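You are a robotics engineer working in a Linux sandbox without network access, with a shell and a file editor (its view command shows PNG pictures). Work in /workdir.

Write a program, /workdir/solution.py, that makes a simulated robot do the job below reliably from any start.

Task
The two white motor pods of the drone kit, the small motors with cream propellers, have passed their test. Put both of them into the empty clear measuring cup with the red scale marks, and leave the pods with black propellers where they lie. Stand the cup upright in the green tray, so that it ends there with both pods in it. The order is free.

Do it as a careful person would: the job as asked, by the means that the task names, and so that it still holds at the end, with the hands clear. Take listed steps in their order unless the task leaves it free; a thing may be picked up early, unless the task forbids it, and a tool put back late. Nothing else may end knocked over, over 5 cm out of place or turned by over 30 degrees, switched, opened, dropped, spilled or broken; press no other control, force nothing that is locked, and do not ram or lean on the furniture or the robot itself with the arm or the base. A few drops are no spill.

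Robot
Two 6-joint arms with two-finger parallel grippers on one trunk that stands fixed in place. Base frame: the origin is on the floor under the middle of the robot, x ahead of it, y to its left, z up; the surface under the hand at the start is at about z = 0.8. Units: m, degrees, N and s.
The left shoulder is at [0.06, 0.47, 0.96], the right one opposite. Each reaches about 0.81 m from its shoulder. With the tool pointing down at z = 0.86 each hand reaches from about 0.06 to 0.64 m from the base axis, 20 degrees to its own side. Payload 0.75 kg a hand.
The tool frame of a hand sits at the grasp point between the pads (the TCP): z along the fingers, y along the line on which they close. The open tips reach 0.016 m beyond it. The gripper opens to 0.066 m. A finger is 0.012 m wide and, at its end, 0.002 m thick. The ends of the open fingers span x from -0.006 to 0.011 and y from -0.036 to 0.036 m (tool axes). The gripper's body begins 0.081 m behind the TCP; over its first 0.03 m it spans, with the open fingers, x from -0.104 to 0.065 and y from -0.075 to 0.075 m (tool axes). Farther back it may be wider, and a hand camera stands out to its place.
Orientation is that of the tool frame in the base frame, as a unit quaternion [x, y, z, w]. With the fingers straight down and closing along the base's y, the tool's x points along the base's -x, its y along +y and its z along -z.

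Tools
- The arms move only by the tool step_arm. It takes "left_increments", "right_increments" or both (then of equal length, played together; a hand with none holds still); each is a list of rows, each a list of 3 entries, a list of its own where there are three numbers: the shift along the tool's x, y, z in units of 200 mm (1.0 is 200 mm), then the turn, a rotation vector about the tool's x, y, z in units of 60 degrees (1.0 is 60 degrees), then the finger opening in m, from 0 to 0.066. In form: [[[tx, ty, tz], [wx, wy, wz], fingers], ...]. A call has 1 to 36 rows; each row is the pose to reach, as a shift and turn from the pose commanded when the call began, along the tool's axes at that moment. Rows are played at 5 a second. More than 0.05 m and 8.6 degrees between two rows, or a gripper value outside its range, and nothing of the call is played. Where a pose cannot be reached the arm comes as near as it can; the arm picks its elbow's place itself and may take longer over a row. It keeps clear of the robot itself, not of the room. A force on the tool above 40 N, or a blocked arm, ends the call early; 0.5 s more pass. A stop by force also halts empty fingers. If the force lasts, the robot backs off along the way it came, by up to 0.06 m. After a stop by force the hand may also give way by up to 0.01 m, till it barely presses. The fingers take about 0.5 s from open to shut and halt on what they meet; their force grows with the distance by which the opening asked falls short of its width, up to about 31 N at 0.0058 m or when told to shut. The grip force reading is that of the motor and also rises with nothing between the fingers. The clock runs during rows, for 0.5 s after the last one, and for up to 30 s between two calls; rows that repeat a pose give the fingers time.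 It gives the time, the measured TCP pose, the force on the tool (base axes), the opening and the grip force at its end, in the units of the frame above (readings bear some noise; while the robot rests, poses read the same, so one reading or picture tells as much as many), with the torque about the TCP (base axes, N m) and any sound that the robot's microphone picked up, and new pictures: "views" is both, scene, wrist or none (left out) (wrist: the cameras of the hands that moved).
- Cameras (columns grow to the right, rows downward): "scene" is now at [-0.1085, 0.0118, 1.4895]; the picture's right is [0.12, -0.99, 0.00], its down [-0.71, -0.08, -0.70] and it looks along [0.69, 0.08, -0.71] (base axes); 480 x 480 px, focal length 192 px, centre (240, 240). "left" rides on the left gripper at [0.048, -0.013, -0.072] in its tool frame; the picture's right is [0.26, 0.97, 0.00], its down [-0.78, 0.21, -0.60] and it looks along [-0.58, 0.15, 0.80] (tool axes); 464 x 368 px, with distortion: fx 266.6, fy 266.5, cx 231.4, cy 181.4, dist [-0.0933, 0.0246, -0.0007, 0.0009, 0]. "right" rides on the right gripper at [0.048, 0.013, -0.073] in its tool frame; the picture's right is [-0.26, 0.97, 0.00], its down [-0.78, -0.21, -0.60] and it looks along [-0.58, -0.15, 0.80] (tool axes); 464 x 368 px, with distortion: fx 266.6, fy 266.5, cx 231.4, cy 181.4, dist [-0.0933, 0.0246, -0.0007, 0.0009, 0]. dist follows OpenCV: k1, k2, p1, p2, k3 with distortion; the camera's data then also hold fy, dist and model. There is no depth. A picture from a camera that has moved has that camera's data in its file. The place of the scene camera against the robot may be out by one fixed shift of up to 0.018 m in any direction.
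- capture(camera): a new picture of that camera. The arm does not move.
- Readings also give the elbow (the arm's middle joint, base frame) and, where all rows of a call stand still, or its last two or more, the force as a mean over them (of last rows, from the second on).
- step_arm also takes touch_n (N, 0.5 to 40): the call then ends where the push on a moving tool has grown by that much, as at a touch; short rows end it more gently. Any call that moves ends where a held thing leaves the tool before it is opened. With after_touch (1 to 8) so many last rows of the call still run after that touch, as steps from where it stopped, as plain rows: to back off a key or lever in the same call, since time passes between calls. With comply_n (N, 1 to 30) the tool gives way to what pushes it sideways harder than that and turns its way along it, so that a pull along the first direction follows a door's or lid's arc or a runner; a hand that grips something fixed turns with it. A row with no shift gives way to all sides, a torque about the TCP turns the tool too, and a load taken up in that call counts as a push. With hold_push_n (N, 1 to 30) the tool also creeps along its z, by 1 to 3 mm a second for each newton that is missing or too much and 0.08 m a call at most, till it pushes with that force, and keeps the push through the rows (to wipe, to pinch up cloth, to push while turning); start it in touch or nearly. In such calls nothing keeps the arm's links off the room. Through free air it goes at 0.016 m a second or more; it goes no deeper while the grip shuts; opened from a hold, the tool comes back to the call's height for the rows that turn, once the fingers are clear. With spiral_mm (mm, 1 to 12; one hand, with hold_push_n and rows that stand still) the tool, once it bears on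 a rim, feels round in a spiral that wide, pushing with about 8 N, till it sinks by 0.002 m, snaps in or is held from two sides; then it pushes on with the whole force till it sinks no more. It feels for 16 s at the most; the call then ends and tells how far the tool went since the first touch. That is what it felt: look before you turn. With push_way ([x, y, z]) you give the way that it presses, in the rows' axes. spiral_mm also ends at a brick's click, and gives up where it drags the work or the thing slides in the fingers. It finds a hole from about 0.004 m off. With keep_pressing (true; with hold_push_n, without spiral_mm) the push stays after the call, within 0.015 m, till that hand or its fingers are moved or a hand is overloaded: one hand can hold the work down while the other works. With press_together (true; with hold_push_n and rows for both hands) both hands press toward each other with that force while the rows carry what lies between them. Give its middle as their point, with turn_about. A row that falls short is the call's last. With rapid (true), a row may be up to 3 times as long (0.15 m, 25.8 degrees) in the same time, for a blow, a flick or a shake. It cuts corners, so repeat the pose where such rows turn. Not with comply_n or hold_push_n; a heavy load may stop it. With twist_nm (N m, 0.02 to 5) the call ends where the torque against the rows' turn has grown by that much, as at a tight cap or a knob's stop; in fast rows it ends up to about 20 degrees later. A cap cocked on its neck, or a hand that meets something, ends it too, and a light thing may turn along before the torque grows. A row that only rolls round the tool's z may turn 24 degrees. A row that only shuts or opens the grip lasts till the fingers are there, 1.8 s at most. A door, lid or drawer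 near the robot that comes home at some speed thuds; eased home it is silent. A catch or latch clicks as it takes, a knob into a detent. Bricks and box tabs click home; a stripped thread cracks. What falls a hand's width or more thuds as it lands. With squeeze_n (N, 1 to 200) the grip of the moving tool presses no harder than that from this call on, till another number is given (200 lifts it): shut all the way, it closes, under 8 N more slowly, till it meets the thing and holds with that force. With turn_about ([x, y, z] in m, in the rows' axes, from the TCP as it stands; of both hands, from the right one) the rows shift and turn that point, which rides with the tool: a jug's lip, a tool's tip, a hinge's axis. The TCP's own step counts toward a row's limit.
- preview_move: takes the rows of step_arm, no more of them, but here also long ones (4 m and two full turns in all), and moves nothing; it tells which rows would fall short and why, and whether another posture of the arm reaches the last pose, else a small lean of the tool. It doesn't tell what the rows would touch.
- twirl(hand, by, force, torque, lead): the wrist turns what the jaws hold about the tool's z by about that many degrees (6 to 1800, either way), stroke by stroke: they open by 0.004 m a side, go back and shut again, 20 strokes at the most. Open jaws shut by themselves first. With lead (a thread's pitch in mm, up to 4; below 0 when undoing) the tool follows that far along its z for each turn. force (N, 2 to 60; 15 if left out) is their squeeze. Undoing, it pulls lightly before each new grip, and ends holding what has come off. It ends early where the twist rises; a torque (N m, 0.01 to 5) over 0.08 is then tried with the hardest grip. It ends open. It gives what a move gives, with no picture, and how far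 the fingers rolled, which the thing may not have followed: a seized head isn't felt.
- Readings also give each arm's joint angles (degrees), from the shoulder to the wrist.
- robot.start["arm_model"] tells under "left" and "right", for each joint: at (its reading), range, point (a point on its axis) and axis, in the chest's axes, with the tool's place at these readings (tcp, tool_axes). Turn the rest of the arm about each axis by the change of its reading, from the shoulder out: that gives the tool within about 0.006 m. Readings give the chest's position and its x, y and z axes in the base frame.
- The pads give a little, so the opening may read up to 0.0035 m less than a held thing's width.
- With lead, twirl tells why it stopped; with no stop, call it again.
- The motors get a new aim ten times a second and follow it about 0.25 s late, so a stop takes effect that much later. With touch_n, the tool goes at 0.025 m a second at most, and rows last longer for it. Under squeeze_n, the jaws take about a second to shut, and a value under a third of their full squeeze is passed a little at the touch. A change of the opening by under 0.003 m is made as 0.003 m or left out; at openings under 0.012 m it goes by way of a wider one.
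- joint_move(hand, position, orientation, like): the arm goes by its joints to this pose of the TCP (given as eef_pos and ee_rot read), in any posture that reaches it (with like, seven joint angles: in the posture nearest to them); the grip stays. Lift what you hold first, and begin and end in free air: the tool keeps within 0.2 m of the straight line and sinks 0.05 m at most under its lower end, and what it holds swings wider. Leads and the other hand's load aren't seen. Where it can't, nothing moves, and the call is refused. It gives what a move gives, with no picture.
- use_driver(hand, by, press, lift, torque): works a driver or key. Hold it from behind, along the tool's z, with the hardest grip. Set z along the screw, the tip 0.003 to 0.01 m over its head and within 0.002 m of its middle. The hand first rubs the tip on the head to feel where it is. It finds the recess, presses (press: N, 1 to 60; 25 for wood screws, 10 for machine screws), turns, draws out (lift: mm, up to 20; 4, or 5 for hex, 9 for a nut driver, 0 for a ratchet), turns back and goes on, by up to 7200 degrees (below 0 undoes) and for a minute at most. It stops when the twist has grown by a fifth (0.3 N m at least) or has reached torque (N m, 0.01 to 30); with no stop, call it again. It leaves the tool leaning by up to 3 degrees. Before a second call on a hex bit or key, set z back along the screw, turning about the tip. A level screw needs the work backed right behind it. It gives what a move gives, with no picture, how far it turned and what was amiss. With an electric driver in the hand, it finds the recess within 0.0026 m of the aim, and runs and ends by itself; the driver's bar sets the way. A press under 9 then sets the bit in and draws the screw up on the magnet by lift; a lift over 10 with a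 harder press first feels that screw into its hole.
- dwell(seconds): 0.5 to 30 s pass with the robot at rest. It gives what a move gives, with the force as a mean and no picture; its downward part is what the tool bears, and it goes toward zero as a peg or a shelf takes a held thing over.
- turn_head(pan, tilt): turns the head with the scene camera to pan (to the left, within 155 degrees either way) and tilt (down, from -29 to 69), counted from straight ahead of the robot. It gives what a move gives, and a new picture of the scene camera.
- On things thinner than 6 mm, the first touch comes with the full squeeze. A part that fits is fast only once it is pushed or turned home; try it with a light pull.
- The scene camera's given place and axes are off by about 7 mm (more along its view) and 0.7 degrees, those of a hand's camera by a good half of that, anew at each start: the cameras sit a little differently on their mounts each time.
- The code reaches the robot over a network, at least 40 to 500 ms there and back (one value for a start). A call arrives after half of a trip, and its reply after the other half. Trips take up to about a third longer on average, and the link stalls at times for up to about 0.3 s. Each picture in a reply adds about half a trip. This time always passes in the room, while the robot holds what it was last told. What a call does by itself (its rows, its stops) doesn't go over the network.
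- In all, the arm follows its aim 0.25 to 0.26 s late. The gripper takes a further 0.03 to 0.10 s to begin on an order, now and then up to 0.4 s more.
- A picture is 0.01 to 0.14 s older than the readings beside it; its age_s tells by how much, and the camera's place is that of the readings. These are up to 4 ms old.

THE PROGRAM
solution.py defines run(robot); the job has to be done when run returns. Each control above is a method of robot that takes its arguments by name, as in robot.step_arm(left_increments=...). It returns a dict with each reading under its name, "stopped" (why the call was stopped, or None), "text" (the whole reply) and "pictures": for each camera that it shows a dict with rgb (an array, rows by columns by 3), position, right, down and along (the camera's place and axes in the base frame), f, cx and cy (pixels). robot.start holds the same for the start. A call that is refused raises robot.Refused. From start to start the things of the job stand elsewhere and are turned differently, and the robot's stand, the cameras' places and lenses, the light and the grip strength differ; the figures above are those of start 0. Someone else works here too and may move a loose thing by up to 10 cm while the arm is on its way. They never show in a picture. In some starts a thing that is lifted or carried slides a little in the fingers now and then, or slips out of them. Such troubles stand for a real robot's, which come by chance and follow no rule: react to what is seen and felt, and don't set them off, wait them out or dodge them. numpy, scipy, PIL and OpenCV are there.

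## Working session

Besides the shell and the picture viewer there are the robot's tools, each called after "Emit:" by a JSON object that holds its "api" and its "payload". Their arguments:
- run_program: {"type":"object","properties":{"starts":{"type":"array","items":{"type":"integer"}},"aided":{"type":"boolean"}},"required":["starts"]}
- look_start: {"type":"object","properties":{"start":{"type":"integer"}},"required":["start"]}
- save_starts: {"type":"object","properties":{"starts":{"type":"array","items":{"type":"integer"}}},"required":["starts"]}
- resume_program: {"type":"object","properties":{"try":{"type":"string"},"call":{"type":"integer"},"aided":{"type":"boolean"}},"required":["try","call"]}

Start 0 reads:
t: 0.0
left_eef_pos: [0.3664, 0.3286, 1.1273]
left_ee_rot: [0.001, 1.0, 0.003, -0.005]
left_ft_force: [0.5, -0.4, -0.1]
left_moment: [-0.01, -0.06, 0.0]
left_grip_width: 0.0661
left_finger_force: 0.1
left_joint angles: [24.8, -2.3, 0.0, 79.8, 0.0, 103.3, 24.7]
left_elbow: [0.103, 0.4499, 1.2619]
right_eef_pos: [0.2871, -0.0441, 1.0928]
right_ee_rot: [0.0, 1.0, -0.006, -0.003]
right_ft_force: [0.1, 0.5, 1.0]
right_moment: [-0.08, 0.02, -0.01]
right_grip_width: 0.0661
right_finger_force: 0.1
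right_joint angles: [61.9, 30.7, 0.0, 38.8, 0.0, 111.3, 61.9]
right_elbow: [0.1559, -0.29, 1.188]
chest position: [-0.0, 0.0001, 0.9598]
chest axes: [[1.0, 0.0, 0.0], [0.0, 1.0, 0.0], [0.0, 0.0, 1.0]]
head pan, tilt: [6.8, 45.6]
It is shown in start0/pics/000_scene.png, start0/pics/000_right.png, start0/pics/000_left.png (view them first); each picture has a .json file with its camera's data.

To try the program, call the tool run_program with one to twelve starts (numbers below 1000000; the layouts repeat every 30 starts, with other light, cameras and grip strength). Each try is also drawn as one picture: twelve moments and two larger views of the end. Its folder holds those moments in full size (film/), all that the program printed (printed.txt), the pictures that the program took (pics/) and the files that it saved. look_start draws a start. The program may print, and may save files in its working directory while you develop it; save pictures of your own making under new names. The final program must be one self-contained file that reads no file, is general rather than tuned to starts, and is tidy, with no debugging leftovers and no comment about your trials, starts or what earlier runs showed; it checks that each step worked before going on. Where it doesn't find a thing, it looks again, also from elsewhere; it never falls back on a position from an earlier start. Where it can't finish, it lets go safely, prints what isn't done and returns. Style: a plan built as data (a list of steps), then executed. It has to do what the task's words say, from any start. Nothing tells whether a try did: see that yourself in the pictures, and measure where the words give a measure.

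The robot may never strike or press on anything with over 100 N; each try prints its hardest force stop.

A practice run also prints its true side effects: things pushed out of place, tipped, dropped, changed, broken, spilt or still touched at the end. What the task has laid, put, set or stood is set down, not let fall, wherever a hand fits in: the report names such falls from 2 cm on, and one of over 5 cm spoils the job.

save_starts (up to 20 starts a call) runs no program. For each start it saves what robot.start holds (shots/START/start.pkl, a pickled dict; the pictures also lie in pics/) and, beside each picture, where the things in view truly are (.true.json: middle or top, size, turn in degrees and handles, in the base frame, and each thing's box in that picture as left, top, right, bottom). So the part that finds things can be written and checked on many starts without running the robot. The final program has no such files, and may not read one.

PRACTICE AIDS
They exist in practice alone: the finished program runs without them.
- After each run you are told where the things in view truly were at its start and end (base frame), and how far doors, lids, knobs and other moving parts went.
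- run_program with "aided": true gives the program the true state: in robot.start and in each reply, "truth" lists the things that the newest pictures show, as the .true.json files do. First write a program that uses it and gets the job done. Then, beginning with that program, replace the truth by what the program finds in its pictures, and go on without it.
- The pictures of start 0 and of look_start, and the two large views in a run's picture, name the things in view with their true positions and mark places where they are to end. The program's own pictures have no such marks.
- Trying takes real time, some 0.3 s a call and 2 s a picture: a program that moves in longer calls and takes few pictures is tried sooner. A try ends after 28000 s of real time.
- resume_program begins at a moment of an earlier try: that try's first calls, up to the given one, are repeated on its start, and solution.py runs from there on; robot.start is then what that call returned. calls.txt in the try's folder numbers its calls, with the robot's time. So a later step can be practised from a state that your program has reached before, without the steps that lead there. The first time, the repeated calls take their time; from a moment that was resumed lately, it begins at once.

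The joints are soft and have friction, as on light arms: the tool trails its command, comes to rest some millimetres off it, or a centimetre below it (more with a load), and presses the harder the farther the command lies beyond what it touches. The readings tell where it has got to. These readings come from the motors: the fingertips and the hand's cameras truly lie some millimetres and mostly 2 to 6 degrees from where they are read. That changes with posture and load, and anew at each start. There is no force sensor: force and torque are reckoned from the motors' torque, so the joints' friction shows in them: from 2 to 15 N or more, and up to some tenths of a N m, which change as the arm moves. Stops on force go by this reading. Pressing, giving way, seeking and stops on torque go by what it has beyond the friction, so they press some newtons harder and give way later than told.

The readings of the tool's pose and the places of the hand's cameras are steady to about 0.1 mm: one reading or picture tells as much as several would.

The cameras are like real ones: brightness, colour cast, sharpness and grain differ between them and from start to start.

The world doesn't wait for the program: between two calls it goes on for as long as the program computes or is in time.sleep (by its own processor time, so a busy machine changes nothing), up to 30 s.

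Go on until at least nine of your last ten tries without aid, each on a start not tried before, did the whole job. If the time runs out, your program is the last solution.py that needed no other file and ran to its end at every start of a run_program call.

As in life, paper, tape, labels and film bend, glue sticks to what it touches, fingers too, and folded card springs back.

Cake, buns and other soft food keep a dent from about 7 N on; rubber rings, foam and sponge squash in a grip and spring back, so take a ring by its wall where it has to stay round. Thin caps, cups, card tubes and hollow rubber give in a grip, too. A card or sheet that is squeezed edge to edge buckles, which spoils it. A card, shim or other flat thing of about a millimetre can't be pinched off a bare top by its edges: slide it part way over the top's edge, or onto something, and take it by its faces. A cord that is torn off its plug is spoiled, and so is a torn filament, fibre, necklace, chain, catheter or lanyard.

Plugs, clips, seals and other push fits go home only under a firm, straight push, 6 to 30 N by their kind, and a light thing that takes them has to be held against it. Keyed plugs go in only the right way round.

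```bash
cd /workdir; ls -laR . | head -50; cat start0/pics/*.json; nproc; free -g; python3 -c "import cv2, scipy, numpy; print(cv2.__version__, scipy.__version__, numpy.__version__)"; pip list 2>/dev/null
```

```text
.:
total 16
drwxr-xr-x  4 agent agent 4096 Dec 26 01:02 .
drwxr-xr-x 22 root  root  4096 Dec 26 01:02 ..
drwxr-xr-x  2 agent agent 4096 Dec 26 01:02 pics
drwxr-xr-x  3 agent agent 4096 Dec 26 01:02 start0

./pics:
total 8
drwxr-xr-x 2 agent agent 4096 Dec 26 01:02 .
drwxr-xr-x 4 agent agent 4096 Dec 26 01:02 ..

./start0:
total 12
drwxr-xr-x 3 agent agent 4096 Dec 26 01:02 .
drwxr-xr-x 4 agent agent 4096 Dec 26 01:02 ..
drwxr-xr-x 2 agent agent 4096 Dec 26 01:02 pics

./start0/pics:
total 760
drwxr-xr-x 2 agent agent   4096 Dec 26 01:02 .
drwxr-xr-x 3 agent agent   4096 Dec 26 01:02 ..
-rw-r--r-- 1 agent agent    276 Jan  1  1970 000_left.json
-rw-r--r-- 1 agent agent 217854 Jan  1  1970 000_left.png
-rw-r--r-- 1 agent agent    279 Jan  1  1970 000_right.json
-rw-r--r-- 1 agent agent 211623 Jan  1  1970 000_right.png
-rw-r--r-- 1 agent agent    194 Jan  1  1970 000_scene.json
-rw-r--r-- 1 agent agent 322436 Jan  1  1970 000_scene.png
{"position": [0.3192, 0.3149, 1.2008], "right": [-0.2534, 0.9673, 0.0103], "down": [0.782, 0.1987, 0.5906], "along": [0.5693, 0.1577, -0.8069], "f": 266.6, "cx": 231.4, "cy": 181.4, "fy": 266.5, "dist": [-0.0933, 0.0246, -0.0007, 0.0009, 0], "model": "radial", "age_s": 0.029}{"position": [0.2394, -0.0298, 1.1647], "right": [0.2561, 0.9665, -0.0109], "down": [0.7783, -0.1996, 0.5952], "along": [0.5732, -0.161, -0.8035], "f": 266.6, "cx": 231.4, "cy": 181.4, "fy": 266.5, "dist": [-0.0933, 0.0246, -0.0007, 0.0009, 0], "model": "radial", "age_s": 0.037}{"position": [-0.1085, 0.0118, 1.4895], "right": [0.1184, -0.993, 0.0], "down":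 [-0.7091, -0.0846, -0.7], "along": [0.695, 0.0829, -0.7142], "f": 192.3, "cx": 240.0, "cy": 240.0, "age_s": 0.027}2
               total        used        free      shared  buff/cache   available
Mem:               3           0           3           0           0           3
Swap:              0           0           0
4.12.0 1.16.1 2.3.5
```

View /workdir/start0/pics/000_scene.png

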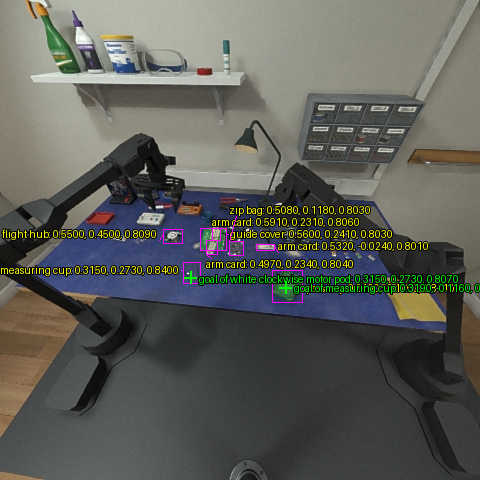

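View /workdir/start0/pics/000_right.png

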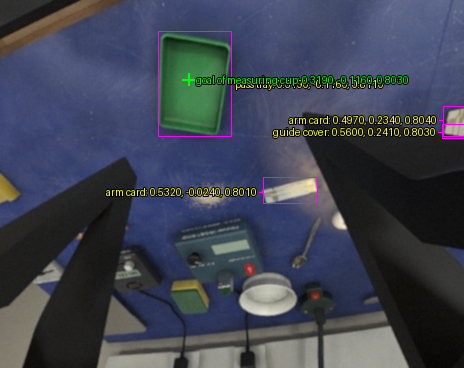

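View /workdir/start0/pics/000_left.png

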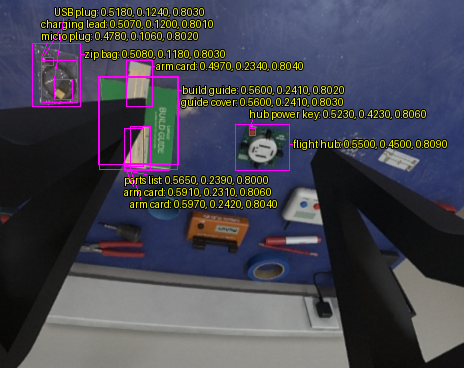

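Emit:
{"api": "save_starts", "payload": {"starts": [0,1,2,3,4,5,6,7,8,9,10,11,12,13,14,15,16,17,18,19]}}

```text
shots/0: start.pkl, pics/000_scene.true.json, pics/000_right.true.json, pics/000_left.true.json
shots/1: start.pkl, pics/000_scene.true.json, pics/000_right.true.json, pics/000_left.true.json
shots/2: start.pkl, pics/000_scene.true.json, pics/000_right.true.json, pics/000_left.true.json
shots/3: start.pkl, pics/000_scene.true.json, pics/000_right.true.json, pics/000_left.true.json
shots/4: start.pkl, pics/000_scene.true.json, pics/000_right.true.json, pics/000_left.true.json
shots/5: start.pkl, pics/000_scene.true.json, pics/000_right.true.json, pics/000_left.true.json
shots/6: start.pkl, pics/000_scene.true.json, pics/000_right.true.json, pics/000_left.true.json
shots/7: start.pkl, pics/000_scene.true.json, pics/000_right.true.json, pics/000_left.true.json
shots/8: start.pkl, pics/000_scene.true.json, pics/000_right.true.json, pics/000_left.true.json
shots/9: start.pkl, pics/000_scene.true.json, pics/000_right.true.json, pics/000_left.true.json
shots/10: start.pkl, pics/000_scene.true.json, pics/000_right.true.json, pics/000_left.true.json
shots/11: start.pkl, pics/000_scene.true.json, pics/000_right.true.json, pics/000_left.true.json
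shots/12: start.pkl, pics/000_scene.true.json, pics/000_right.true.json, pics/000_left.true.json
shots/13: start.pkl, pics/000_scene.true.json, pics/000_right.true.json, pics/000_left.true.json
shots/14: start.pkl, pics/000_scene.true.json, pics/000_right.true.json, pics/000_left.true.json
shots/15: start.pkl, pics/000_scene.true.json, pics/000_right.true.json, pics/000_left.true.json
shots/16: start.pkl, pics/000_scene.true.json, pics/000_right.true.json, pics/000_left.true.json
shots/17: start.pkl, pics/000_scene.true.json, pics/000_right.true.json, pics/000_left.true.json
shots/18: start.pkl, pics/000_scene.true.json, pics/000_right.true.json, pics/000_left.true.json
shots/19: start.pkl, pics/000_scene.true.json, pics/000_right.true.json, pics/000_left.true.json
```

Emit:
{"api": "look_start", "payload": {"start": 1}}

```text
t: 0.0
left_eef_pos: [0.318, 0.2725, 1.1285]
left_ee_rot: [0.0, 1.0, 0.003, -0.004]
left_ft_force: [0.6, -0.3, 0.7]
left_moment: [-0.01, -0.02, 0.01]
left_grip_width: 0.066
left_finger_force: 0.0
left_joint angles: [37.5, -4.9, 0.0, 82.5, -0.1, 103.0, 37.4]
left_elbow: [0.087, 0.4489, 1.2642]
right_eef_pos: [0.2854, -0.0516, 1.0899]
right_ee_rot: [0.0, 1.0, -0.005, -0.003]
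right_ft_force: [-0.3, -1.1, -0.2]
right_moment: [0.01, -0.01, -0.01]
right_grip_width: 0.066
right_finger_force: 0.2
right_joint angles: [61.7, 27.7, 0.0, 44.5, 0.0, 108.5, 61.6]
right_elbow: [0.1509, -0.301, 1.1981]
chest position: [0.0001, -0.0004, 0.96]
chest axes: [[1.0, -0.0002, 0.0], [0.0002, 1.0, 0.0], [0.0, 0.0, 1.0]]
head pan, tilt: [18.1, 54.6]
pictures: runs/002_start1/pics/000_scene.png, runs/002_start1/pics/000_right.png, runs/002_start1/pics/000_left.png
```

Emit:
{"api": "save_starts", "payload": {"starts": [20,21,22,23,24,25,26,27,28,29]}}

```text
shots/20: start.pkl, pics/000_scene.true.json, pics/000_right.true.json, pics/000_left.true.json
shots/21: start.pkl, pics/000_scene.true.json, pics/000_right.true.json, pics/000_left.true.json
shots/22: start.pkl, pics/000_scene.true.json, pics/000_right.true.json, pics/000_left.true.json
shots/23: start.pkl, pics/000_scene.true.json, pics/000_right.true.json, pics/000_left.true.json
shots/24: start.pkl, pics/000_scene.true.json, pics/000_right.true.json, pics/000_left.true.json
shots/25: start.pkl, pics/000_scene.true.json, pics/000_right.true.json, pics/000_left.true.json
shots/26: start.pkl, pics/000_scene.true.json, pics/000_right.true.json, pics/000_left.true.json
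shots/27: start.pkl, pics/000_scene.true.json, pics/000_right.true.json, pics/000_left.true.json
shots/28: start.pkl, pics/000_scene.true.json, pics/000_right.true.json, pics/000_left.true.json
shots/29: start.pkl, pics/000_scene.true.json, pics/000_right.true.json, pics/000_left.true.json
```

```bash
cd /workdir; ls -R shots/0 runs; for c in scene left right; do echo $c; cat shots/0/pics/000_$c.true.json; echo; done; python3 -c "
import pickle
d=pickle.load(open('shots/0/start.pkl','rb'))
for k,v in d.items():
    if k=='pictures':
        for c,p in v.items(): print(c,{a:(b if a!='rgb' else b.shape) for a,b in p.items()})
    else: print(k,repr(v))
"
```

```text
runs:
002_start1

runs/002_start1:
pics

runs/002_start1/pics:
000_left.json
000_left.png
000_right.json
000_right.png
000_scene.json
000_scene.png

shots/0:
pics
start.pkl

shots/0/pics:
000_left.json
000_left.png
000_left.true.json
000_right.json
000_right.png
000_right.true.json
000_scene.json
000_scene.png
000_scene.true.json
scene
{"time_s": 0.0, "things": [{"name": "measuring cup", "centre": [0.315, 0.273, 0.84], "size": [0.06, 0.058, 0.08], "yaw": -127.0, "tilt": 0, "foot_top_z": [0.8, 0.88], "box": [183, 262, 200, 283]}, {"name": "green pass tray", "top": [0.319, -0.116, 0.803], "size": [0.11, 0.075], "yaw": 153.0}, {"name": "pass tray", "centre": [0.319, -0.116, 0.811], "size": [0.12, 0.085, 0.022], "yaw": 153.0, "tilt": 0, "foot_top_z": [0.8, 0.822], "box": [272, 270, 302, 302]}, {"name": "arm card", "centre": [0.497, 0.234, 0.804], "size": [0.088, 0.002, 0.03], "yaw": 177.0, "tilt": 90, "foot_top_z": [0.803, 0.805], "box": [206, 240, 217, 254]}, {"name": "hub power key", "centre": [0.523, 0.423, 0.806], "handles": [[0.523, 0.423, 0.809]], "moves": "slides", "axis": [0.0, 0.0, -1.0], "now": -0.0, "shut_open":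 [0.0, 0.002]}, {"name": "arm card", "centre": [0.532, -0.024, 0.801], "size": [0.088, 0.002, 0.03], "yaw": -88.0, "tilt": 90, "foot_top_z": [0.8, 0.802], "box": [256, 244, 274, 250]}, {"name": "micro plug", "centre": [0.478, 0.106, 0.802], "size": [0.015, 0.007, 0.003], "yaw": -93.0, "tilt": 0, "foot_top_z": [0.8, 0.804]}, {"name": "guide cover", "centre": [0.56, 0.241, 0.803], "handles": [[0.563, 0.185, 0.803]], "moves": "turns", "axis": [-1.0, -0.06, 0.0], "pivot": [0.557, 0.296, 0.803], "now": -0.0, "shut_open": [0.0, 178.0], "box": [200, 228, 226, 250]}, {"name": "build guide", "centre": [0.56, 0.241, 0.802], "size": [0.112, 0.15, 0.003], "yaw": -86.0, "tilt": 0, "foot_top_z": [0.8, 0.803]}, {"name": "flight hub", "centre": [0.55, 0.45, 0.809], "size": [0.076, 0.076, 0.019], "yaw": -90.0, "tilt": 0, "foot_top_z": [0.8, 0.819], "box": [163, 229, 182, 243]}, {"name": "parts list", "centre": [0.565, 0.239, 0.8], "corners": [[0.644, 0.191, 0.8], [0.636, 0.298, 0.8], [0.487, 0.288, 0.8], [0.494, 0.18, 0.8]], "top_z": 0.8, "own_corners": [[0.487, 0.288, 0.8], [0.494, 0.18, 0.8], [0.644, 0.191, 0.8], [0.636, 0.298, 0.8]], "lies_open": 1.0}, {"name": "arm card", "centre": [0.591, 0.231, 0.806], "size": [0.088, 0.002, 0.03], "yaw": 180.0, "tilt": 90, "foot_top_z": [0.805, 0.807], "box": [212, 228, 220, 240]}, {"name": "zip bag", "centre": [0.508, 0.118, 0.803], "corners": [[0.556, 0.144, 0.805], [0.462, 0.15, 0.804], [0.458, 0.092, 0.805], [0.552, 0.086, 0.802]], "top_z": 0.807, "own_corners": [[0.462, 0.15, 0.804], [0.458, 0.092, 0.805], [0.552, 0.086, 0.802], [0.556, 0.144, 0.805]], "lies_open": 1.0, "box": [229, 241, 243, 255]}, {"name": "arm card", "centre": [0.597, 0.242, 0.804], "size": [0.088, 0.002, 0.03], "yaw": -180.0, "tilt": 90, "foot_top_z": [0.803, 0.805]}, {"name":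 "charging lead", "centre": [0.507, 0.12, 0.801], "corners": [[0.536, 0.122, 0.802], [0.504, 0.142, 0.802], [0.478, 0.113, 0.801], [0.514, 0.095, 0.802]], "top_z": 0.802}, {"name": "USB plug", "centre": [0.518, 0.124, 0.803], "size": [0.014, 0.029, 0.005], "yaw": -124.0, "tilt": 0, "foot_top_z": [0.8, 0.806]}]}
left
{"time_s": 0.0, "things": [{"name": "measuring cup", "centre": [0.315, 0.273, 0.84], "size": [0.06, 0.058, 0.08], "yaw": -127.0, "tilt": 0, "foot_top_z": [0.8, 0.88]}, {"name": "green pass tray", "top": [0.319, -0.116, 0.803], "size": [0.11, 0.075], "yaw": 153.0}, {"name": "pass tray", "centre": [0.319, -0.116, 0.811], "size": [0.12, 0.085, 0.022], "yaw": 153.0, "tilt": 0, "foot_top_z": [0.8, 0.822]}, {"name": "arm card", "centre": [0.497, 0.234, 0.804], "size": [0.088, 0.002, 0.03], "yaw": 177.0, "tilt": 90, "foot_top_z": [0.803, 0.805], "box": [126, 60, 152, 106]}, {"name": "hub power key", "centre": [0.523, 0.423, 0.806], "handles": [[0.523, 0.423, 0.809]], "moves": "slides", "axis": [0.0, 0.0, -1.0], "now": -0.0, "shut_open": [0.0, 0.002], "box": [249, 128, 255, 135]}, {"name": "arm card", "centre": [0.532, -0.024, 0.801], "size": [0.088, 0.002, 0.03], "yaw": -88.0, "tilt": 90, "foot_top_z": [0.8, 0.802]}, {"name": "micro plug", "centre": [0.478, 0.106, 0.802], "size": [0.015, 0.007, 0.003], "yaw": -93.0, "tilt": 0, "foot_top_z": [0.8, 0.804], "box": [41, 57, 53, 65]}, {"name": "guide cover", "centre": [0.56, 0.241, 0.803], "handles": [[0.563, 0.185, 0.803]], "moves": "turns", "axis": [-1.0, -0.06, 0.0], "pivot": [0.557, 0.296, 0.803], "now": -0.0, "shut_open": [0.0, 178.0], "box": [99, 77, 177, 169]}, {"name": "build guide", "centre": [0.56, 0.241, 0.802], "size": [0.112, 0.15, 0.003], "yaw": -86.0, "tilt": 0, "foot_top_z": [0.8, 0.803], "box": [98, 76,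 178, 164]}, {"name": "flight hub", "centre": [0.55, 0.45, 0.809], "size": [0.076, 0.076, 0.019], "yaw": -90.0, "tilt": 0, "foot_top_z": [0.8, 0.819], "box": [235, 124, 289, 170]}, {"name": "parts list", "centre": [0.565, 0.239, 0.8], "corners": [[0.644, 0.191, 0.8], [0.636, 0.298, 0.8], [0.487, 0.288, 0.8], [0.494, 0.18, 0.8]], "top_z": 0.8, "own_corners": [[0.487, 0.288, 0.8], [0.494, 0.18, 0.8], [0.644, 0.191, 0.8], [0.636, 0.298, 0.8]], "lies_open": 1.0, "box": [124, 163, 169, 170]}, {"name": "arm card", "centre": [0.591, 0.231, 0.806], "size": [0.088, 0.002, 0.03], "yaw": 180.0, "tilt": 90, "foot_top_z": [0.805, 0.807], "box": [124, 128, 143, 166]}, {"name": "zip bag", "centre": [0.508, 0.118, 0.803], "corners": [[0.556, 0.144, 0.805], [0.462, 0.15, 0.804], [0.458, 0.092, 0.805], [0.552, 0.086, 0.802]], "top_z": 0.807, "own_corners": [[0.462, 0.15, 0.804], [0.458, 0.092, 0.805], [0.552, 0.086, 0.802], [0.556, 0.144, 0.805]], "lies_open": 1.0, "box": [32, 43, 80, 106]}, {"name": "arm card", "centre": [0.597, 0.242, 0.804], "size": [0.088, 0.002, 0.03], "yaw": -180.0, "tilt": 90, "foot_top_z": [0.803, 0.805], "box": [130, 126, 150, 169]}, {"name": "charging lead", "centre": [0.507, 0.12, 0.801], "corners": [[0.536, 0.122, 0.802], [0.504, 0.142, 0.802], [0.478, 0.113, 0.801], [0.514, 0.095, 0.802]], "top_z": 0.802, "box": [41, 60, 77, 102]}, {"name": "USB plug", "centre": [0.518, 0.124, 0.803], "size": [0.014, 0.029, 0.005], "yaw": -124.0, "tilt": 0, "foot_top_z": [0.8, 0.806], "box": [54, 79, 72, 99]}]}
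right
{"time_s": 0.0, "things": [{"name": "measuring cup", "centre": [0.315, 0.273, 0.84], "size": [0.06, 0.058, 0.08], "yaw": -127.0, "tilt": 0, "foot_top_z": [0.8, 0.88]}, {"name": "green pass tray", "top": [0.319, -0.116, 0.803], "size": [0.11, 0.075], "yaw": 153.0}, {"name": "pass tray", "centre": [0.319, -0.116, 0.811], "size": [0.12, 0.085, 0.022], "yaw": 153.0, "tilt": 0, "foot_top_z": [0.8, 0.822], "box": [158, 31, 231, 136]}, {"name": "arm card", "centre": [0.497, 0.234, 0.804], "size": [0.088, 0.002, 0.03], "yaw": 177.0, "tilt": 90, "foot_top_z": [0.803, 0.805], "box": [443, 106, 471, 136]}, {"name": "hub power key", "centre": [0.523, 0.423, 0.806], "handles": [[0.523, 0.423, 0.809]], "moves": "slides", "axis": [0.0, 0.0, -1.0], "now": -0.0, "shut_open": [0.0, 0.002]}, {"name": "arm card", "centre": [0.532, -0.024, 0.801], "size": [0.088, 0.002, 0.03], "yaw": -88.0, "tilt": 90, "foot_top_z": [0.8, 0.802], "box": [263, 177, 317, 203]}, {"name": "micro plug", "centre": [0.478, 0.106, 0.802], "size": [0.015, 0.007, 0.003], "yaw": -93.0, "tilt": 0, "foot_top_z": [0.8, 0.804]}, {"name": "guide cover", "centre": [0.56, 0.241, 0.803], "handles": [[0.563, 0.185, 0.803]], "moves": "turns", "axis": [-1.0, -0.06, 0.0], "pivot": [0.557, 0.296, 0.803], "now": -0.0, "shut_open": [0.0, 178.0], "box": [442, 124, 472, 138]}, {"name": "build guide", "centre": [0.56, 0.241, 0.802], "size": [0.112, 0.15, 0.003], "yaw": -86.0, "tilt": 0, "foot_top_z": [0.8, 0.803]}, {"name": "flight hub", "centre": [0.55, 0.45, 0.809], "size": [0.076, 0.076, 0.019], "yaw": -90.0, "tilt": 0, "foot_top_z": [0.8, 0.819]}, {"name": "parts list", "centre": [0.565, 0.239, 0.8], "corners": [[0.644, 0.191, 0.8], [0.636, 0.298, 0.8], [0.487, 0.288, 0.8], [0.494, 0.18, 0.8]], "top_z": 0.8, "own_corners": [[0.487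, 0.288, 0.8], [0.494, 0.18, 0.8], [0.644, 0.191, 0.8], [0.636, 0.298, 0.8]], "lies_open": 1.0}, {"name": "arm card", "centre": [0.591, 0.231, 0.806], "size": [0.088, 0.002, 0.03], "yaw": 180.0, "tilt": 90, "foot_top_z": [0.805, 0.807]}, {"name": "zip bag", "centre": [0.508, 0.118, 0.803], "corners": [[0.556, 0.144, 0.805], [0.462, 0.15, 0.804], [0.458, 0.092, 0.805], [0.552, 0.086, 0.802]], "top_z": 0.807, "own_corners": [[0.462, 0.15, 0.804], [0.458, 0.092, 0.805], [0.552, 0.086, 0.802], [0.556, 0.144, 0.805]], "lies_open": 1.0}, {"name": "arm card", "centre": [0.597, 0.242, 0.804], "size": [0.088, 0.002, 0.03], "yaw": -180.0, "tilt": 90, "foot_top_z": [0.803, 0.805]}, {"name": "charging lead", "centre": [0.507, 0.12, 0.801], "corners": [[0.536, 0.122, 0.802], [0.504, 0.142, 0.802], [0.478, 0.113, 0.801], [0.514, 0.095, 0.802]], "top_z": 0.802}, {"name": "USB plug", "centre": [0.518, 0.124, 0.803], "size": [0.014, 0.029, 0.005], "yaw": -124.0, "tilt": 0, "foot_top_z": [0.8, 0.806]}]}
stopped None
text 't: 0.0\nleft_eef_pos: [0.3664, 0.3286, 1.1273]\nleft_ee_rot: [0.001, 1.0, 0.003, -0.005]\nleft_ft_force: [0.5, -0.4, -0.1]\nleft_moment: [-0.01, -0.06, 0.0]\nleft_grip_width: 0.0661\nleft_finger_force: 0.1\nleft_joint angles: [24.8, -2.3, 0.0, 79.8, 0.0, 103.3, 24.7]\nleft_elbow: [0.103, 0.4499, 1.2619]\nright_eef_pos: [0.2871, -0.0441, 1.0928]\nright_ee_rot: [0.0, 1.0, -0.006, -0.003]\nright_ft_force: [0.1, 0.5, 1.0]\nright_moment: [-0.08, 0.02, -0.01]\nright_grip_width: 0.0661\nright_finger_force: 0.1\nright_joint angles: [61.9, 30.7, 0.0, 38.8, 0.0, 111.3, 61.9]\nright_elbow: [0.1559, -0.29, 1.188]\nchest position: [-0.0, 0.0001, 0.9598]\nchest axes: [[1.0, 0.0, 0.0], [0.0, 1.0, 0.0], [0.0, 0.0, 1.0]]\nhead pan, tilt: [6.8, 45.6]'
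t 0.0
left_eef_pos [0.3664, 0.3286, 1.1273]
left_ee_rot [0.001, 1.0, 0.003, -0.005]
left_ft_force [0.5, -0.4, -0.1]
left_moment [-0.01, -0.06, 0.0]
left_grip_width 0.0661
left_finger_force 0.1
left_joint angles [24.8, -2.3, 0.0, 79.8, 0.0, 103.3, 24.7]
left_elbow [0.103, 0.4499, 1.2619]
right_eef_pos [0.2871, -0.0441, 1.0928]
right_ee_rot [0.0, 1.0, -0.006, -0.003]
right_ft_force [0.1, 0.5, 1.0]
right_moment [-0.08, 0.02, -0.01]
right_grip_width 0.0661
right_finger_force 0.1
right_joint angles [61.9, 30.7, 0.0, 38.8, 0.0, 111.3, 61.9]
right_elbow [0.1559, -0.29, 1.188]
chest position [-0.0, 0.0001, 0.9598]
chest axes [[1.0, 0.0, 0.0], [0.0, 1.0, 0.0], [0.0, 0.0, 1.0]]
head pan, tilt [6.8, 45.6]
scene {'position': array([-0.1085,  0.0118,  1.4895]), 'right': array([ 0.1184, -0.993 ,  0.    ]), 'down': array([-0.7091, -0.0846, -0.7   ]), 'along': array([ 0.695 ,  0.0829, -0.7142]), 'f': 192.3, 'cx': 240.0, 'cy': 240.0, 'age_s': 0.027, 'rgb': (480, 480, 3)}
right {'position': array([ 0.2394, -0.0298,  1.1647]), 'right': array([ 0.2561,  0.9665, -0.0109]), 'down': array([ 0.7783, -0.1996,  0.5952]), 'along': array([ 0.5732, -0.161 , -0.8035]), 'f': 266.6, 'cx': 231.4, 'cy': 181.4, 'fy': 266.5, 'dist': array([-0.0933,  0.0246, -0.0007,  0.0009,  0.    ]), 'model': 'radial', 'age_s': 0.037, 'rgb': (368, 464, 3)}
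left {'position': array([0.3192, 0.3149, 1.2008]), 'right': array([-0.2534,  0.9673,  0.0103]), 'down': array([0.782 , 0.1987, 0.5906]), 'along': array([ 0.5693,  0.1577, -0.8069]), 'f': 266.6, 'cx': 231.4, 'cy': 181.4, 'fy': 266.5, 'dist': array([-0.0933,  0.0246, -0.0007,  0.0009,  0.    ]), 'model': 'radial', 'age_s': 0.029, 'rgb': (368, 464, 3)}
arm_model {'left': {'at': [24.81, -2.35, 0.0, 79.85, -0.03, 103.25, 24.67], 'range': [[-175.0, 175.0], [-104.0, 70.0], [0.0, 0.0], [2.0, 178.0], [-175.0, 175.0], [-105.0, 126.0], [-175.0, 175.0]], 'point': [[0.06, 0.47, -0.048], [0.06, 0.47, 0.0], [0.06, 0.47, 0.0], [0.1029, 0.4502, 0.3022], [0.2801, 0.3682, 0.3455], [0.3687, 0.3273, 0.3671], [0.3675, 0.3279, 0.2624]], 'axis': [[0.0, 0.0, -1.0], [0.4197, 0.9077, 0.0], [0.0, 0.0, 0.0], [0.4197, 0.9077, 0.0], [-0.8862, 0.4097, -0.2164], [0.4196, 0.9077, 0.0005], [0.0117, -0.006, 0.9999]], 'slides': [False, False, False, False, False, False, False], 'tcp': [0.3664, 0.3285, 0.1674], 'tool_axes': [[-0.9999, 0.0016, 0.0109], [0.0017, 1.0, 0.006], [-0.0109, 0.006, -0.9999]]}, 'right': {'at': [61.94, 30.7, 0.0, 38.8, 0.0, 111.29, 61.86], 'range': [[-175.0, 175.0], [-104.0, 70.0], [0.0, 0.0], [2.0, 178.0], [-175.0, 175.0], [-105.0, 126.0], [-175.0, 175.0]], 'point': [[0.06, -0.47, -0.0481], [0.06, -0.47, 0.0], [0.06, -0.47, 0.0], [0.1561, -0.2897, 0.2276], [0.2442, -0.1244, 0.2976], [0.2883, -0.0417, 0.3327], [0.2876, -0.043, 0.2279]], 'axis': [[0.0, 0.0, 1.0], [-0.8825, 0.4704, 0.0], [0.0, 0.0, 0.0], [-0.8825, 0.4704, 0.0], [0.4406, 0.8265, 0.3503], [-0.8824, 0.4704, -0.0001], [-0.0063, -0.012, -0.9999]], 'slides': [False, False, False, False, False, False, False], 'tcp': [0.2871, -0.0441, 0.1329], 'tool_axes': [[-1.0, -0.0005, 0.0055], [-0.0006, 0.9999, -0.012], [-0.0055, -0.012, -0.9999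]]}}
```

View /workdir/runs/002_start1/pics/000_scene.png

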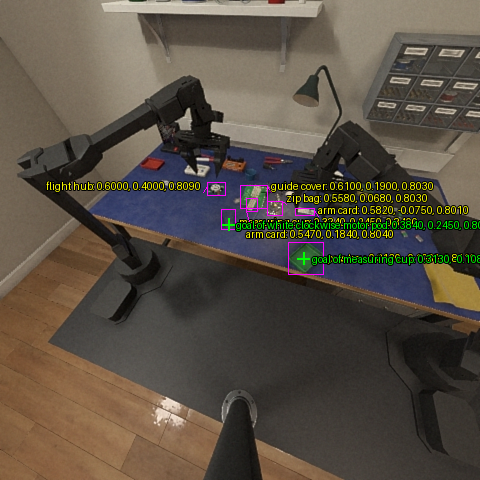

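```bash
cd /workdir; python3 -c "
import json,glob,collections
cnt=collections.Counter()
for s in range(30):
    t=json.load(open(f'shots/{s}/pics/000_scene.true.json'))['things']
    print(s)
    for x in t:
        cnt[x['name']]+=1
        if 'pod' in x['name'] or 'cup' in x['name'] or x['name']=='pass tray' or 'prop' in x['name']:
            print('   ',x['name'],x.get('centre'),x.get('size'),x.get('yaw'),x.get('tilt'),x.get('foot_top_z'))
print(cnt)
"
python3 -c "
import pickle,cv2,numpy as np
ims=[]
for s in range(6):
    d=pickle.load(open(f'/workdir/shots/{s}/start.pkl','rb'))
    im=d['pictures']['scene']['rgb'][130:330,90:450]
    ims.append(cv2.resize(im,None,fx=2.5,fy=2.5,interpolation=cv2.INTER_CUBIC))
cv2.imwrite('/tmp/a.png',np.vstack([np.hstack(ims[i:i+2]) for i in (0,2,4)])[:,:,::-1])
"
```

```text
0
    measuring cup [0.315, 0.273, 0.84] [0.06, 0.058, 0.08] -127.0 0 [0.8, 0.88]
    pass tray [0.319, -0.116, 0.811] [0.12, 0.085, 0.022] 153.0 0 [0.8, 0.822]
1
    white clockwise motor pod [0.704, 0.119, 0.82] [0.041, 0.048, 0.046] 2.0 95 [0.79, 0.85]
    measuring cup [0.384, 0.245, 0.84] [0.06, 0.058, 0.08] -77.0 0 [0.8, 0.88]
    white clockwise motor pod [0.628, 0.052, 0.816] [0.041, 0.059, 0.046] -63.0 64 [0.776, 0.856]
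    pass tray [0.313, -0.108, 0.811] [0.12, 0.085, 0.022] 149.0 0 [0.8, 0.822]
2
    white clockwise motor pod [0.654, 0.069, 0.82] [0.041, 0.048, 0.046] 2.0 95 [0.79, 0.85]
    measuring cup [0.402, 0.049, 0.84] [0.06, 0.058, 0.08] 82.0 0 [0.8, 0.88]
    white clockwise motor pod [0.578, 0.002, 0.816] [0.041, 0.059, 0.046] -63.0 64 [0.776, 0.856]
    pass tray [0.261, -0.111, 0.811] [0.12, 0.085, 0.022] 73.0 0 [0.8, 0.822]
    black anticlockwise motor pod [0.589, 0.066, 0.821] [0.043, 0.042, 0.046] 87.0 91 [0.797, 0.844]
    propeller [0.586, 0.023, 0.821] None None None None
3
    white clockwise motor pod [0.654, 0.169, 0.82] [0.041, 0.048, 0.046] 2.0 95 [0.79, 0.85]
    measuring cup [0.241, 0.231, 0.84] [0.06, 0.058, 0.08] 80.0 0 [0.8, 0.88]
    white clockwise motor pod [0.578, 0.102, 0.816] [0.041, 0.059, 0.046] -63.0 64 [0.776, 0.856]
    pass tray [0.403, -0.12, 0.811] [0.12, 0.085, 0.022] 46.0 0 [0.8, 0.822]
4
    white clockwise motor pod [0.704, 0.119, 0.82] [0.041, 0.048, 0.046] 2.0 95 [0.79, 0.85]
    measuring cup [0.409, 0.111, 0.84] [0.06, 0.058, 0.08] 132.0 0 [0.8, 0.88]
    white clockwise motor pod [0.628, 0.052, 0.816] [0.041, 0.059, 0.046] -63.0 64 [0.776, 0.856]
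    pass tray [0.319, -0.179, 0.811] [0.12, 0.085, 0.022] 36.0 0 [0.8, 0.822]
    propeller [0.636, 0.073, 0.821] None None None None
    black anticlockwise motor pod [0.639, 0.116, 0.821] [0.043, 0.042, 0.046] 87.0 91 [0.797, 0.844]
5
    white clockwise motor pod [0.654, 0.119, 0.82] [0.041, 0.048, 0.046] 2.0 95 [0.79, 0.85]
    measuring cup [0.321, 0.16, 0.84] [0.06, 0.058, 0.08] -40.0 0 [0.8, 0.88]
    white clockwise motor pod [0.578, 0.052, 0.816] [0.041, 0.059, 0.046] -63.0 64 [0.776, 0.856]
    pass tray [0.28, -0.006, 0.811] [0.12, 0.085, 0.022] -98.0 0 [0.8, 0.822]
    black anticlockwise motor pod [0.589, 0.116, 0.821] [0.043, 0.042, 0.046] 87.0 91 [0.797, 0.844]
6
    white clockwise motor pod [0.704, 0.169, 0.82] [0.041, 0.048, 0.046] 2.0 95 [0.79, 0.85]
    measuring cup [0.288, 0.18, 0.84] [0.06, 0.058, 0.08] -28.0 0 [0.8, 0.88]
    white clockwise motor pod [0.628, 0.102, 0.816] [0.041, 0.059, 0.046] -63.0 64 [0.776, 0.856]
    pass tray [0.359, 0.022, 0.811] [0.12, 0.085, 0.022] -41.0 0 [0.8, 0.822]
    black anticlockwise motor pod [0.639, 0.166, 0.821] [0.043, 0.042, 0.046] 87.0 91 [0.797, 0.844]
    propeller [0.636, 0.123, 0.821] None None None None
    propeller [0.651, 0.184, 0.806] None None None None
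7
    white clockwise motor pod [0.654, 0.169, 0.82] [0.041, 0.048, 0.046] 2.0 95 [0.79, 0.85]
    measuring cup [0.353, 0.25, 0.84] [0.06, 0.058, 0.08] 4.0 0 [0.8, 0.88]
    white clockwise motor pod [0.578, 0.102, 0.816] [0.041, 0.059, 0.046] -63.0 64 [0.776, 0.856]
    pass tray [0.356, -0.114, 0.811] [0.12, 0.085, 0.022] 18.0 0 [0.8, 0.822]
    black anticlockwise motor pod [0.589, 0.166, 0.821] [0.043, 0.042, 0.046] 87.0 91 [0.797, 0.844]
    propeller [0.586, 0.123, 0.821] None None None None
8
    white clockwise motor pod [0.654, 0.169, 0.82] [0.041, 0.048, 0.046] 2.0 95 [0.79, 0.85]
    measuring cup [0.418, 0.187, 0.84] [0.06, 0.058, 0.08] 98.0 0 [0.8, 0.88]
    white clockwise motor pod [0.578, 0.102, 0.816] [0.041, 0.059, 0.046] -63.0 64 [0.776, 0.856]
    pass tray [0.307, -0.05, 0.811] [0.12, 0.085, 0.022] 52.0 0 [0.8, 0.822]
    black anticlockwise motor pod [0.589, 0.166, 0.821] [0.043, 0.042, 0.046] 87.0 91 [0.797, 0.844]
    propeller [0.601, 0.184, 0.806] None None None None
9
    white clockwise motor pod [0.654, 0.169, 0.82] [0.041, 0.048, 0.046] 2.0 95 [0.79, 0.85]
    measuring cup [0.395, 0.281, 0.84] [0.06, 0.058, 0.08] -121.0 0 [0.8, 0.88]
    white clockwise motor pod [0.578, 0.102, 0.816] [0.041, 0.059, 0.046] -63.0 64 [0.776, 0.856]
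    pass tray [0.347, -0.142, 0.811] [0.12, 0.085, 0.022] 100.0 0 [0.8, 0.822]
    black anticlockwise motor pod [0.589, 0.166, 0.821] [0.043, 0.042, 0.046] 87.0 91 [0.797, 0.844]
10
    white clockwise motor pod [0.654, 0.069, 0.82] [0.041, 0.048, 0.046] 2.0 95 [0.79, 0.85]
    measuring cup [0.414, 0.01, 0.84] [0.06, 0.058, 0.08] -49.0 0 [0.8, 0.88]
    white clockwise motor pod [0.578, 0.002, 0.816] [0.041, 0.059, 0.046] -63.0 64 [0.776, 0.856]
    pass tray [0.267, -0.1, 0.811] [0.12, 0.085, 0.022] 13.0 0 [0.8, 0.822]
    black anticlockwise motor pod [0.589, 0.066, 0.821] [0.043, 0.042, 0.046] 87.0 91 [0.797, 0.844]
    propeller [0.586, 0.023, 0.821] None None None None
11
    white clockwise motor pod [0.654, 0.069, 0.82] [0.041, 0.048, 0.046] 2.0 95 [0.79, 0.85]
    measuring cup [0.227, 0.045, 0.84] [0.06, 0.058, 0.08] 178.0 0 [0.8, 0.88]
    white clockwise motor pod [0.578, 0.002, 0.816] [0.041, 0.059, 0.046] -63.0 64 [0.776, 0.856]
    pass tray [0.388, -0.19, 0.811] [0.12, 0.085, 0.022] -97.0 0 [0.8, 0.822]
    propeller [0.586, 0.023, 0.821] None None None None
12
    white clockwise motor pod [0.654, 0.069, 0.82] [0.041, 0.048, 0.046] 2.0 95 [0.79, 0.85]
    measuring cup [0.248, 0.001, 0.84] [0.06, 0.058, 0.08] 136.0 0 [0.8, 0.88]
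    white clockwise motor pod [0.578, 0.002, 0.816] [0.041, 0.059, 0.046] -63.0 64 [0.776, 0.856]
    pass tray [0.347, -0.128, 0.811] [0.12, 0.085, 0.022] -59.0 0 [0.8, 0.822]
    black anticlockwise motor pod [0.589, 0.066, 0.821] [0.043, 0.042, 0.046] 87.0 91 [0.797, 0.844]
13
    white clockwise motor pod [0.654, 0.119, 0.82] [0.041, 0.048, 0.046] 2.0 95 [0.79, 0.85]
    measuring cup [0.232, 0.078, 0.84] [0.06, 0.058, 0.08] 0.0 0 [0.8, 0.88]
    white clockwise motor pod [0.578, 0.052, 0.816] [0.041, 0.059, 0.046] -63.0 64 [0.776, 0.856]
    pass tray [0.425, -0.144, 0.811] [0.12, 0.085, 0.022] 121.0 0 [0.8, 0.822]
    propeller [0.586, 0.073, 0.821] None None None None
    black anticlockwise motor pod [0.589, 0.116, 0.821] [0.043, 0.042, 0.046] 87.0 91 [0.797, 0.844]
14
    white clockwise motor pod [0.704, 0.169, 0.82] [0.041, 0.048, 0.046] 2.0 95 [0.79, 0.85]
    measuring cup [0.443, 0.131, 0.84] [0.06, 0.058, 0.08] -124.0 0 [0.8, 0.88]
    white clockwise motor pod [0.628, 0.102, 0.816] [0.041, 0.059, 0.046] -63.0 64 [0.776, 0.856]
    pass tray [0.306, 0.015, 0.811] [0.12, 0.085, 0.022] -145.0 0 [0.8, 0.822]
    black anticlockwise motor pod [0.639, 0.166, 0.821] [0.043, 0.042, 0.046] 87.0 91 [0.797, 0.844]
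    propeller [0.636, 0.123, 0.821] None None None None
    propeller [0.651, 0.184, 0.806] None None None None
15
    measuring cup [0.397, -0.015, 0.84] [0.06, 0.058, 0.08] -100.0 0 [0.8, 0.88]
    white clockwise motor pod [0.578, 0.052, 0.816] [0.041, 0.059, 0.046] -63.0 64 [0.776, 0.856]
    pass tray [0.356, -0.193, 0.811] [0.12, 0.085, 0.022] -28.0 0 [0.8, 0.822]
16
    white clockwise motor pod [0.704, 0.119, 0.82] [0.041, 0.048, 0.046] 2.0 95 [0.79, 0.85]
    measuring cup [0.307, -0.01, 0.84] [0.06, 0.058, 0.08] 87.0 0 [0.8, 0.88]
    white clockwise motor pod [0.628, 0.052, 0.816] [0.041, 0.059, 0.046] -63.0 64 [0.776, 0.856]
    pass tray [0.463, -0.077, 0.811] [0.12, 0.085, 0.022] -174.0 0 [0.8, 0.822]
    propeller [0.636, 0.073, 0.821] None None None None
    black anticlockwise motor pod [0.639, 0.116, 0.821] [0.043, 0.042, 0.046] 87.0 91 [0.797, 0.844]
17
    white clockwise motor pod [0.654, 0.119, 0.82] [0.041, 0.048, 0.046] 2.0 95 [0.79, 0.85]
    measuring cup [0.306, 0.142, 0.84] [0.06, 0.058, 0.08] 126.0 0 [0.8, 0.88]
    white clockwise motor pod [0.578, 0.052, 0.816] [0.041, 0.059, 0.046] -63.0 64 [0.776, 0.856]
    pass tray [0.334, -0.035, 0.811] [0.12, 0.085, 0.022] -124.0 0 [0.8, 0.822]
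    propeller [0.586, 0.073, 0.821] None None None None
18
    white clockwise motor pod [0.654, 0.119, 0.82] [0.041, 0.048, 0.046] 2.0 95 [0.79, 0.85]
    measuring cup [0.396, 0.15, 0.84] [0.06, 0.058, 0.08] 39.0 0 [0.8, 0.88]
    white clockwise motor pod [0.578, 0.052, 0.816] [0.041, 0.059, 0.046] -63.0 64 [0.776, 0.856]
    pass tray [0.298, -0.018, 0.811] [0.12, 0.085, 0.022] -5.0 0 [0.8, 0.822]
19
    white clockwise motor pod [0.654, 0.069, 0.82] [0.041, 0.048, 0.046] 2.0 95 [0.79, 0.85]
    measuring cup [0.28, 0.162, 0.84] [0.06, 0.058, 0.08] 9.0 0 [0.8, 0.88]
    white clockwise motor pod [0.578, 0.002, 0.816] [0.041, 0.059, 0.046] -63.0 64 [0.776, 0.856]
    pass tray [0.273, -0.132, 0.811] [0.12, 0.085, 0.022] -103.0 0 [0.8, 0.822]
20
    white clockwise motor pod [0.654, 0.119, 0.82] [0.041, 0.048, 0.046] 2.0 95 [0.79, 0.85]
    measuring cup [0.277, 0.161, 0.84] [0.06, 0.058, 0.08] 165.0 0 [0.8, 0.88]
    white clockwise motor pod [0.578, 0.052, 0.816] [0.041, 0.059, 0.046] -63.0 64 [0.776, 0.856]
    pass tray [0.335, -0.083, 0.811] [0.12, 0.085, 0.022] -16.0 0 [0.8, 0.822]
21
    white clockwise motor pod [0.654, 0.119, 0.82] [0.041, 0.048, 0.046] 2.0 95 [0.79, 0.85]
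    measuring cup [0.317, 0.23, 0.84] [0.06, 0.058, 0.08] 162.0 0 [0.8, 0.88]
    white clockwise motor pod [0.578, 0.052, 0.816] [0.041, 0.059, 0.046] -63.0 64 [0.776, 0.856]
    spare clockwise propeller [0.504, -0.666, 0.807] [0.061, 0.008, 0.006] -98.0 0 [0.804, 0.81]
    spare anticlockwise propeller [0.526, -0.67, 0.807] [0.061, 0.008, 0.006] -95.0 0 [0.804, 0.81]
    spare clockwise propeller [0.548, -0.674, 0.807] [0.061, 0.008, 0.006] -92.0 0 [0.804, 0.81]
    propeller tray [0.56, -0.67, 0.809] [0.1, 0.15, 0.018] -90.0 0 [0.8, 0.818]
    spare anticlockwise propeller [0.57, -0.666, 0.807] [0.061, 0.008, 0.006] -89.0 0 [0.804, 0.81]
    spare clockwise propeller [0.592, -0.67, 0.807] [0.061, 0.008, 0.006] -86.0 0 [0.804, 0.81]
    spare anticlockwise propeller [0.614, -0.674, 0.807] [0.061, 0.008, 0.006] -83.0 0 [0.804, 0.81]
22
    white clockwise motor pod [0.654, 0.169, 0.82] [0.041, 0.048, 0.046] 2.0 95 [0.79, 0.85]
    measuring cup [0.363, 0.116, 0.84] [0.06, 0.058, 0.08] 62.0 0 [0.8, 0.88]
    white clockwise motor pod [0.578, 0.102, 0.816] [0.041, 0.059, 0.046] -63.0 64 [0.776, 0.856]
    pass tray [0.267, -0.033, 0.811] [0.12, 0.085, 0.022] 87.0 0 [0.8, 0.822]
    black anticlockwise motor pod [0.589, 0.166, 0.821] [0.043, 0.042, 0.046] 87.0 91 [0.797, 0.844]
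    propeller [0.586, 0.123, 0.821] None None None None
    propeller [0.601, 0.184, 0.806] None None None None
23
    white clockwise motor pod [0.654, 0.169, 0.82] [0.041, 0.048, 0.046] 2.0 95 [0.79, 0.85]
    measuring cup [0.272, 0.065, 0.84] [0.06, 0.058, 0.08] -21.0 0 [0.8, 0.88]
    white clockwise motor pod [0.578, 0.102, 0.816] [0.041, 0.059, 0.046] -63.0 64 [0.776, 0.856]
    pass tray [0.279, -0.135, 0.811] [0.12, 0.085, 0.022] -146.0 0 [0.8, 0.822]
    propeller [0.586, 0.123, 0.821] None None None None
    black anticlockwise motor pod [0.589, 0.166, 0.821] [0.043, 0.042, 0.046] 87.0 91 [0.797, 0.844]
24
    white clockwise motor pod [0.654, 0.119, 0.82] [0.041, 0.048, 0.046] 2.0 95 [0.79, 0.85]
    measuring cup [0.26, 0.048, 0.84] [0.06, 0.058, 0.08] 147.0 0 [0.8, 0.88]
    white clockwise motor pod [0.578, 0.052, 0.816] [0.041, 0.059, 0.046] -63.0 64 [0.776, 0.856]
    pass tray [0.267, -0.111, 0.811] [0.12, 0.085, 0.022] 45.0 0 [0.8, 0.822]
    propeller [0.586, 0.073, 0.821] None None None None
    black anticlockwise motor pod [0.589, 0.116, 0.821] [0.043, 0.042, 0.046] 87.0 91 [0.797, 0.844]
25
    white clockwise motor pod [0.654, 0.119, 0.82] [0.041, 0.048, 0.046] 2.0 95 [0.79, 0.85]
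    measuring cup [0.301, 0.2, 0.84] [0.06, 0.058, 0.08] -101.0 0 [0.8, 0.88]
    white clockwise motor pod [0.578, 0.052, 0.816] [0.041, 0.059, 0.046] -63.0 64 [0.776, 0.856]
    pass tray [0.31, -0.197, 0.811] [0.12, 0.085, 0.022] 133.0 0 [0.8, 0.822]
    black anticlockwise motor pod [0.589, 0.116, 0.821] [0.043, 0.042, 0.046] 87.0 91 [0.797, 0.844]
    propeller [0.586, 0.073, 0.821] None None None None
26
    white clockwise motor pod [0.654, 0.119, 0.82] [0.041, 0.048, 0.046] 2.0 95 [0.79, 0.85]
    measuring cup [0.408, 0.08, 0.84] [0.06, 0.058, 0.08] -124.0 0 [0.8, 0.88]
    white clockwise motor pod [0.578, 0.052, 0.816] [0.041, 0.059, 0.046] -63.0 64 [0.776, 0.856]
    pass tray [0.332, -0.057, 0.811] [0.12, 0.085, 0.022] -167.0 0 [0.8, 0.822]
27
    white clockwise motor pod [0.654, 0.119, 0.82] [0.041, 0.048, 0.046] 2.0 95 [0.79, 0.85]
    measuring cup [0.318, 0.014, 0.84] [0.06, 0.058, 0.08] -17.0 0 [0.8, 0.88]
    white clockwise motor pod [0.578, 0.052, 0.816] [0.041, 0.059, 0.046] -63.0 64 [0.776, 0.856]
    pass tray [0.419, -0.136, 0.811] [0.12, 0.085, 0.022] 109.0 0 [0.8, 0.822]
    propeller [0.586, 0.073, 0.821] None None None None
28
    white clockwise motor pod [0.654, 0.069, 0.82] [0.041, 0.048, 0.046] 2.0 95 [0.79, 0.85]
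    measuring cup [0.418, -0.019, 0.84] [0.06, 0.058, 0.08] 11.0 0 [0.8, 0.88]
    white clockwise motor pod [0.578, 0.002, 0.816] [0.041, 0.059, 0.046] -63.0 64 [0.776, 0.856]
    pass tray [0.314, -0.17, 0.811] [0.12, 0.085, 0.022] 178.0 0 [0.8, 0.822]
    propeller [0.586, 0.023, 0.821] None None None None
29
    white clockwise motor pod [0.704, 0.169, 0.82] [0.041, 0.048, 0.046] 2.0 95 [0.79, 0.85]
    measuring cup [0.353, 0.295, 0.84] [0.06, 0.058, 0.08] -167.0 0 [0.8, 0.88]
    white clockwise motor pod [0.628, 0.102, 0.816] [0.041, 0.059, 0.046] -63.0 64 [0.776, 0.856]
    pass tray [0.342, -0.11, 0.811] [0.12, 0.085, 0.022] 142.0 0 [0.8, 0.822]
Counter({'arm card': 88, 'white clockwise motor pod': 57, 'measuring cup': 30, 'green pass tray': 30, 'pass tray': 29, 'zip bag': 29, 'charging lead': 25, 'guide cover': 24, 'build guide': 24, 'propeller': 20, 'black anticlockwise motor pod': 16, 'USB plug': 15, 'hub power key': 14, 'micro plug': 14, 'parts list': 14, 'flight hub': 8, 'throttle dial': 6, 'drone canopy': 4, 'thrust stand': 3, 'thrust stand switch': 3, 'torn arm card': 3, 'remote throttle': 3, 'reject tray': 3, 'spare clockwise propeller': 3, 'spare anticlockwise propeller': 3, 'flight cell': 3, 'remote power key': 1, 'duster': 1, 'propeller tray': 1})
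```

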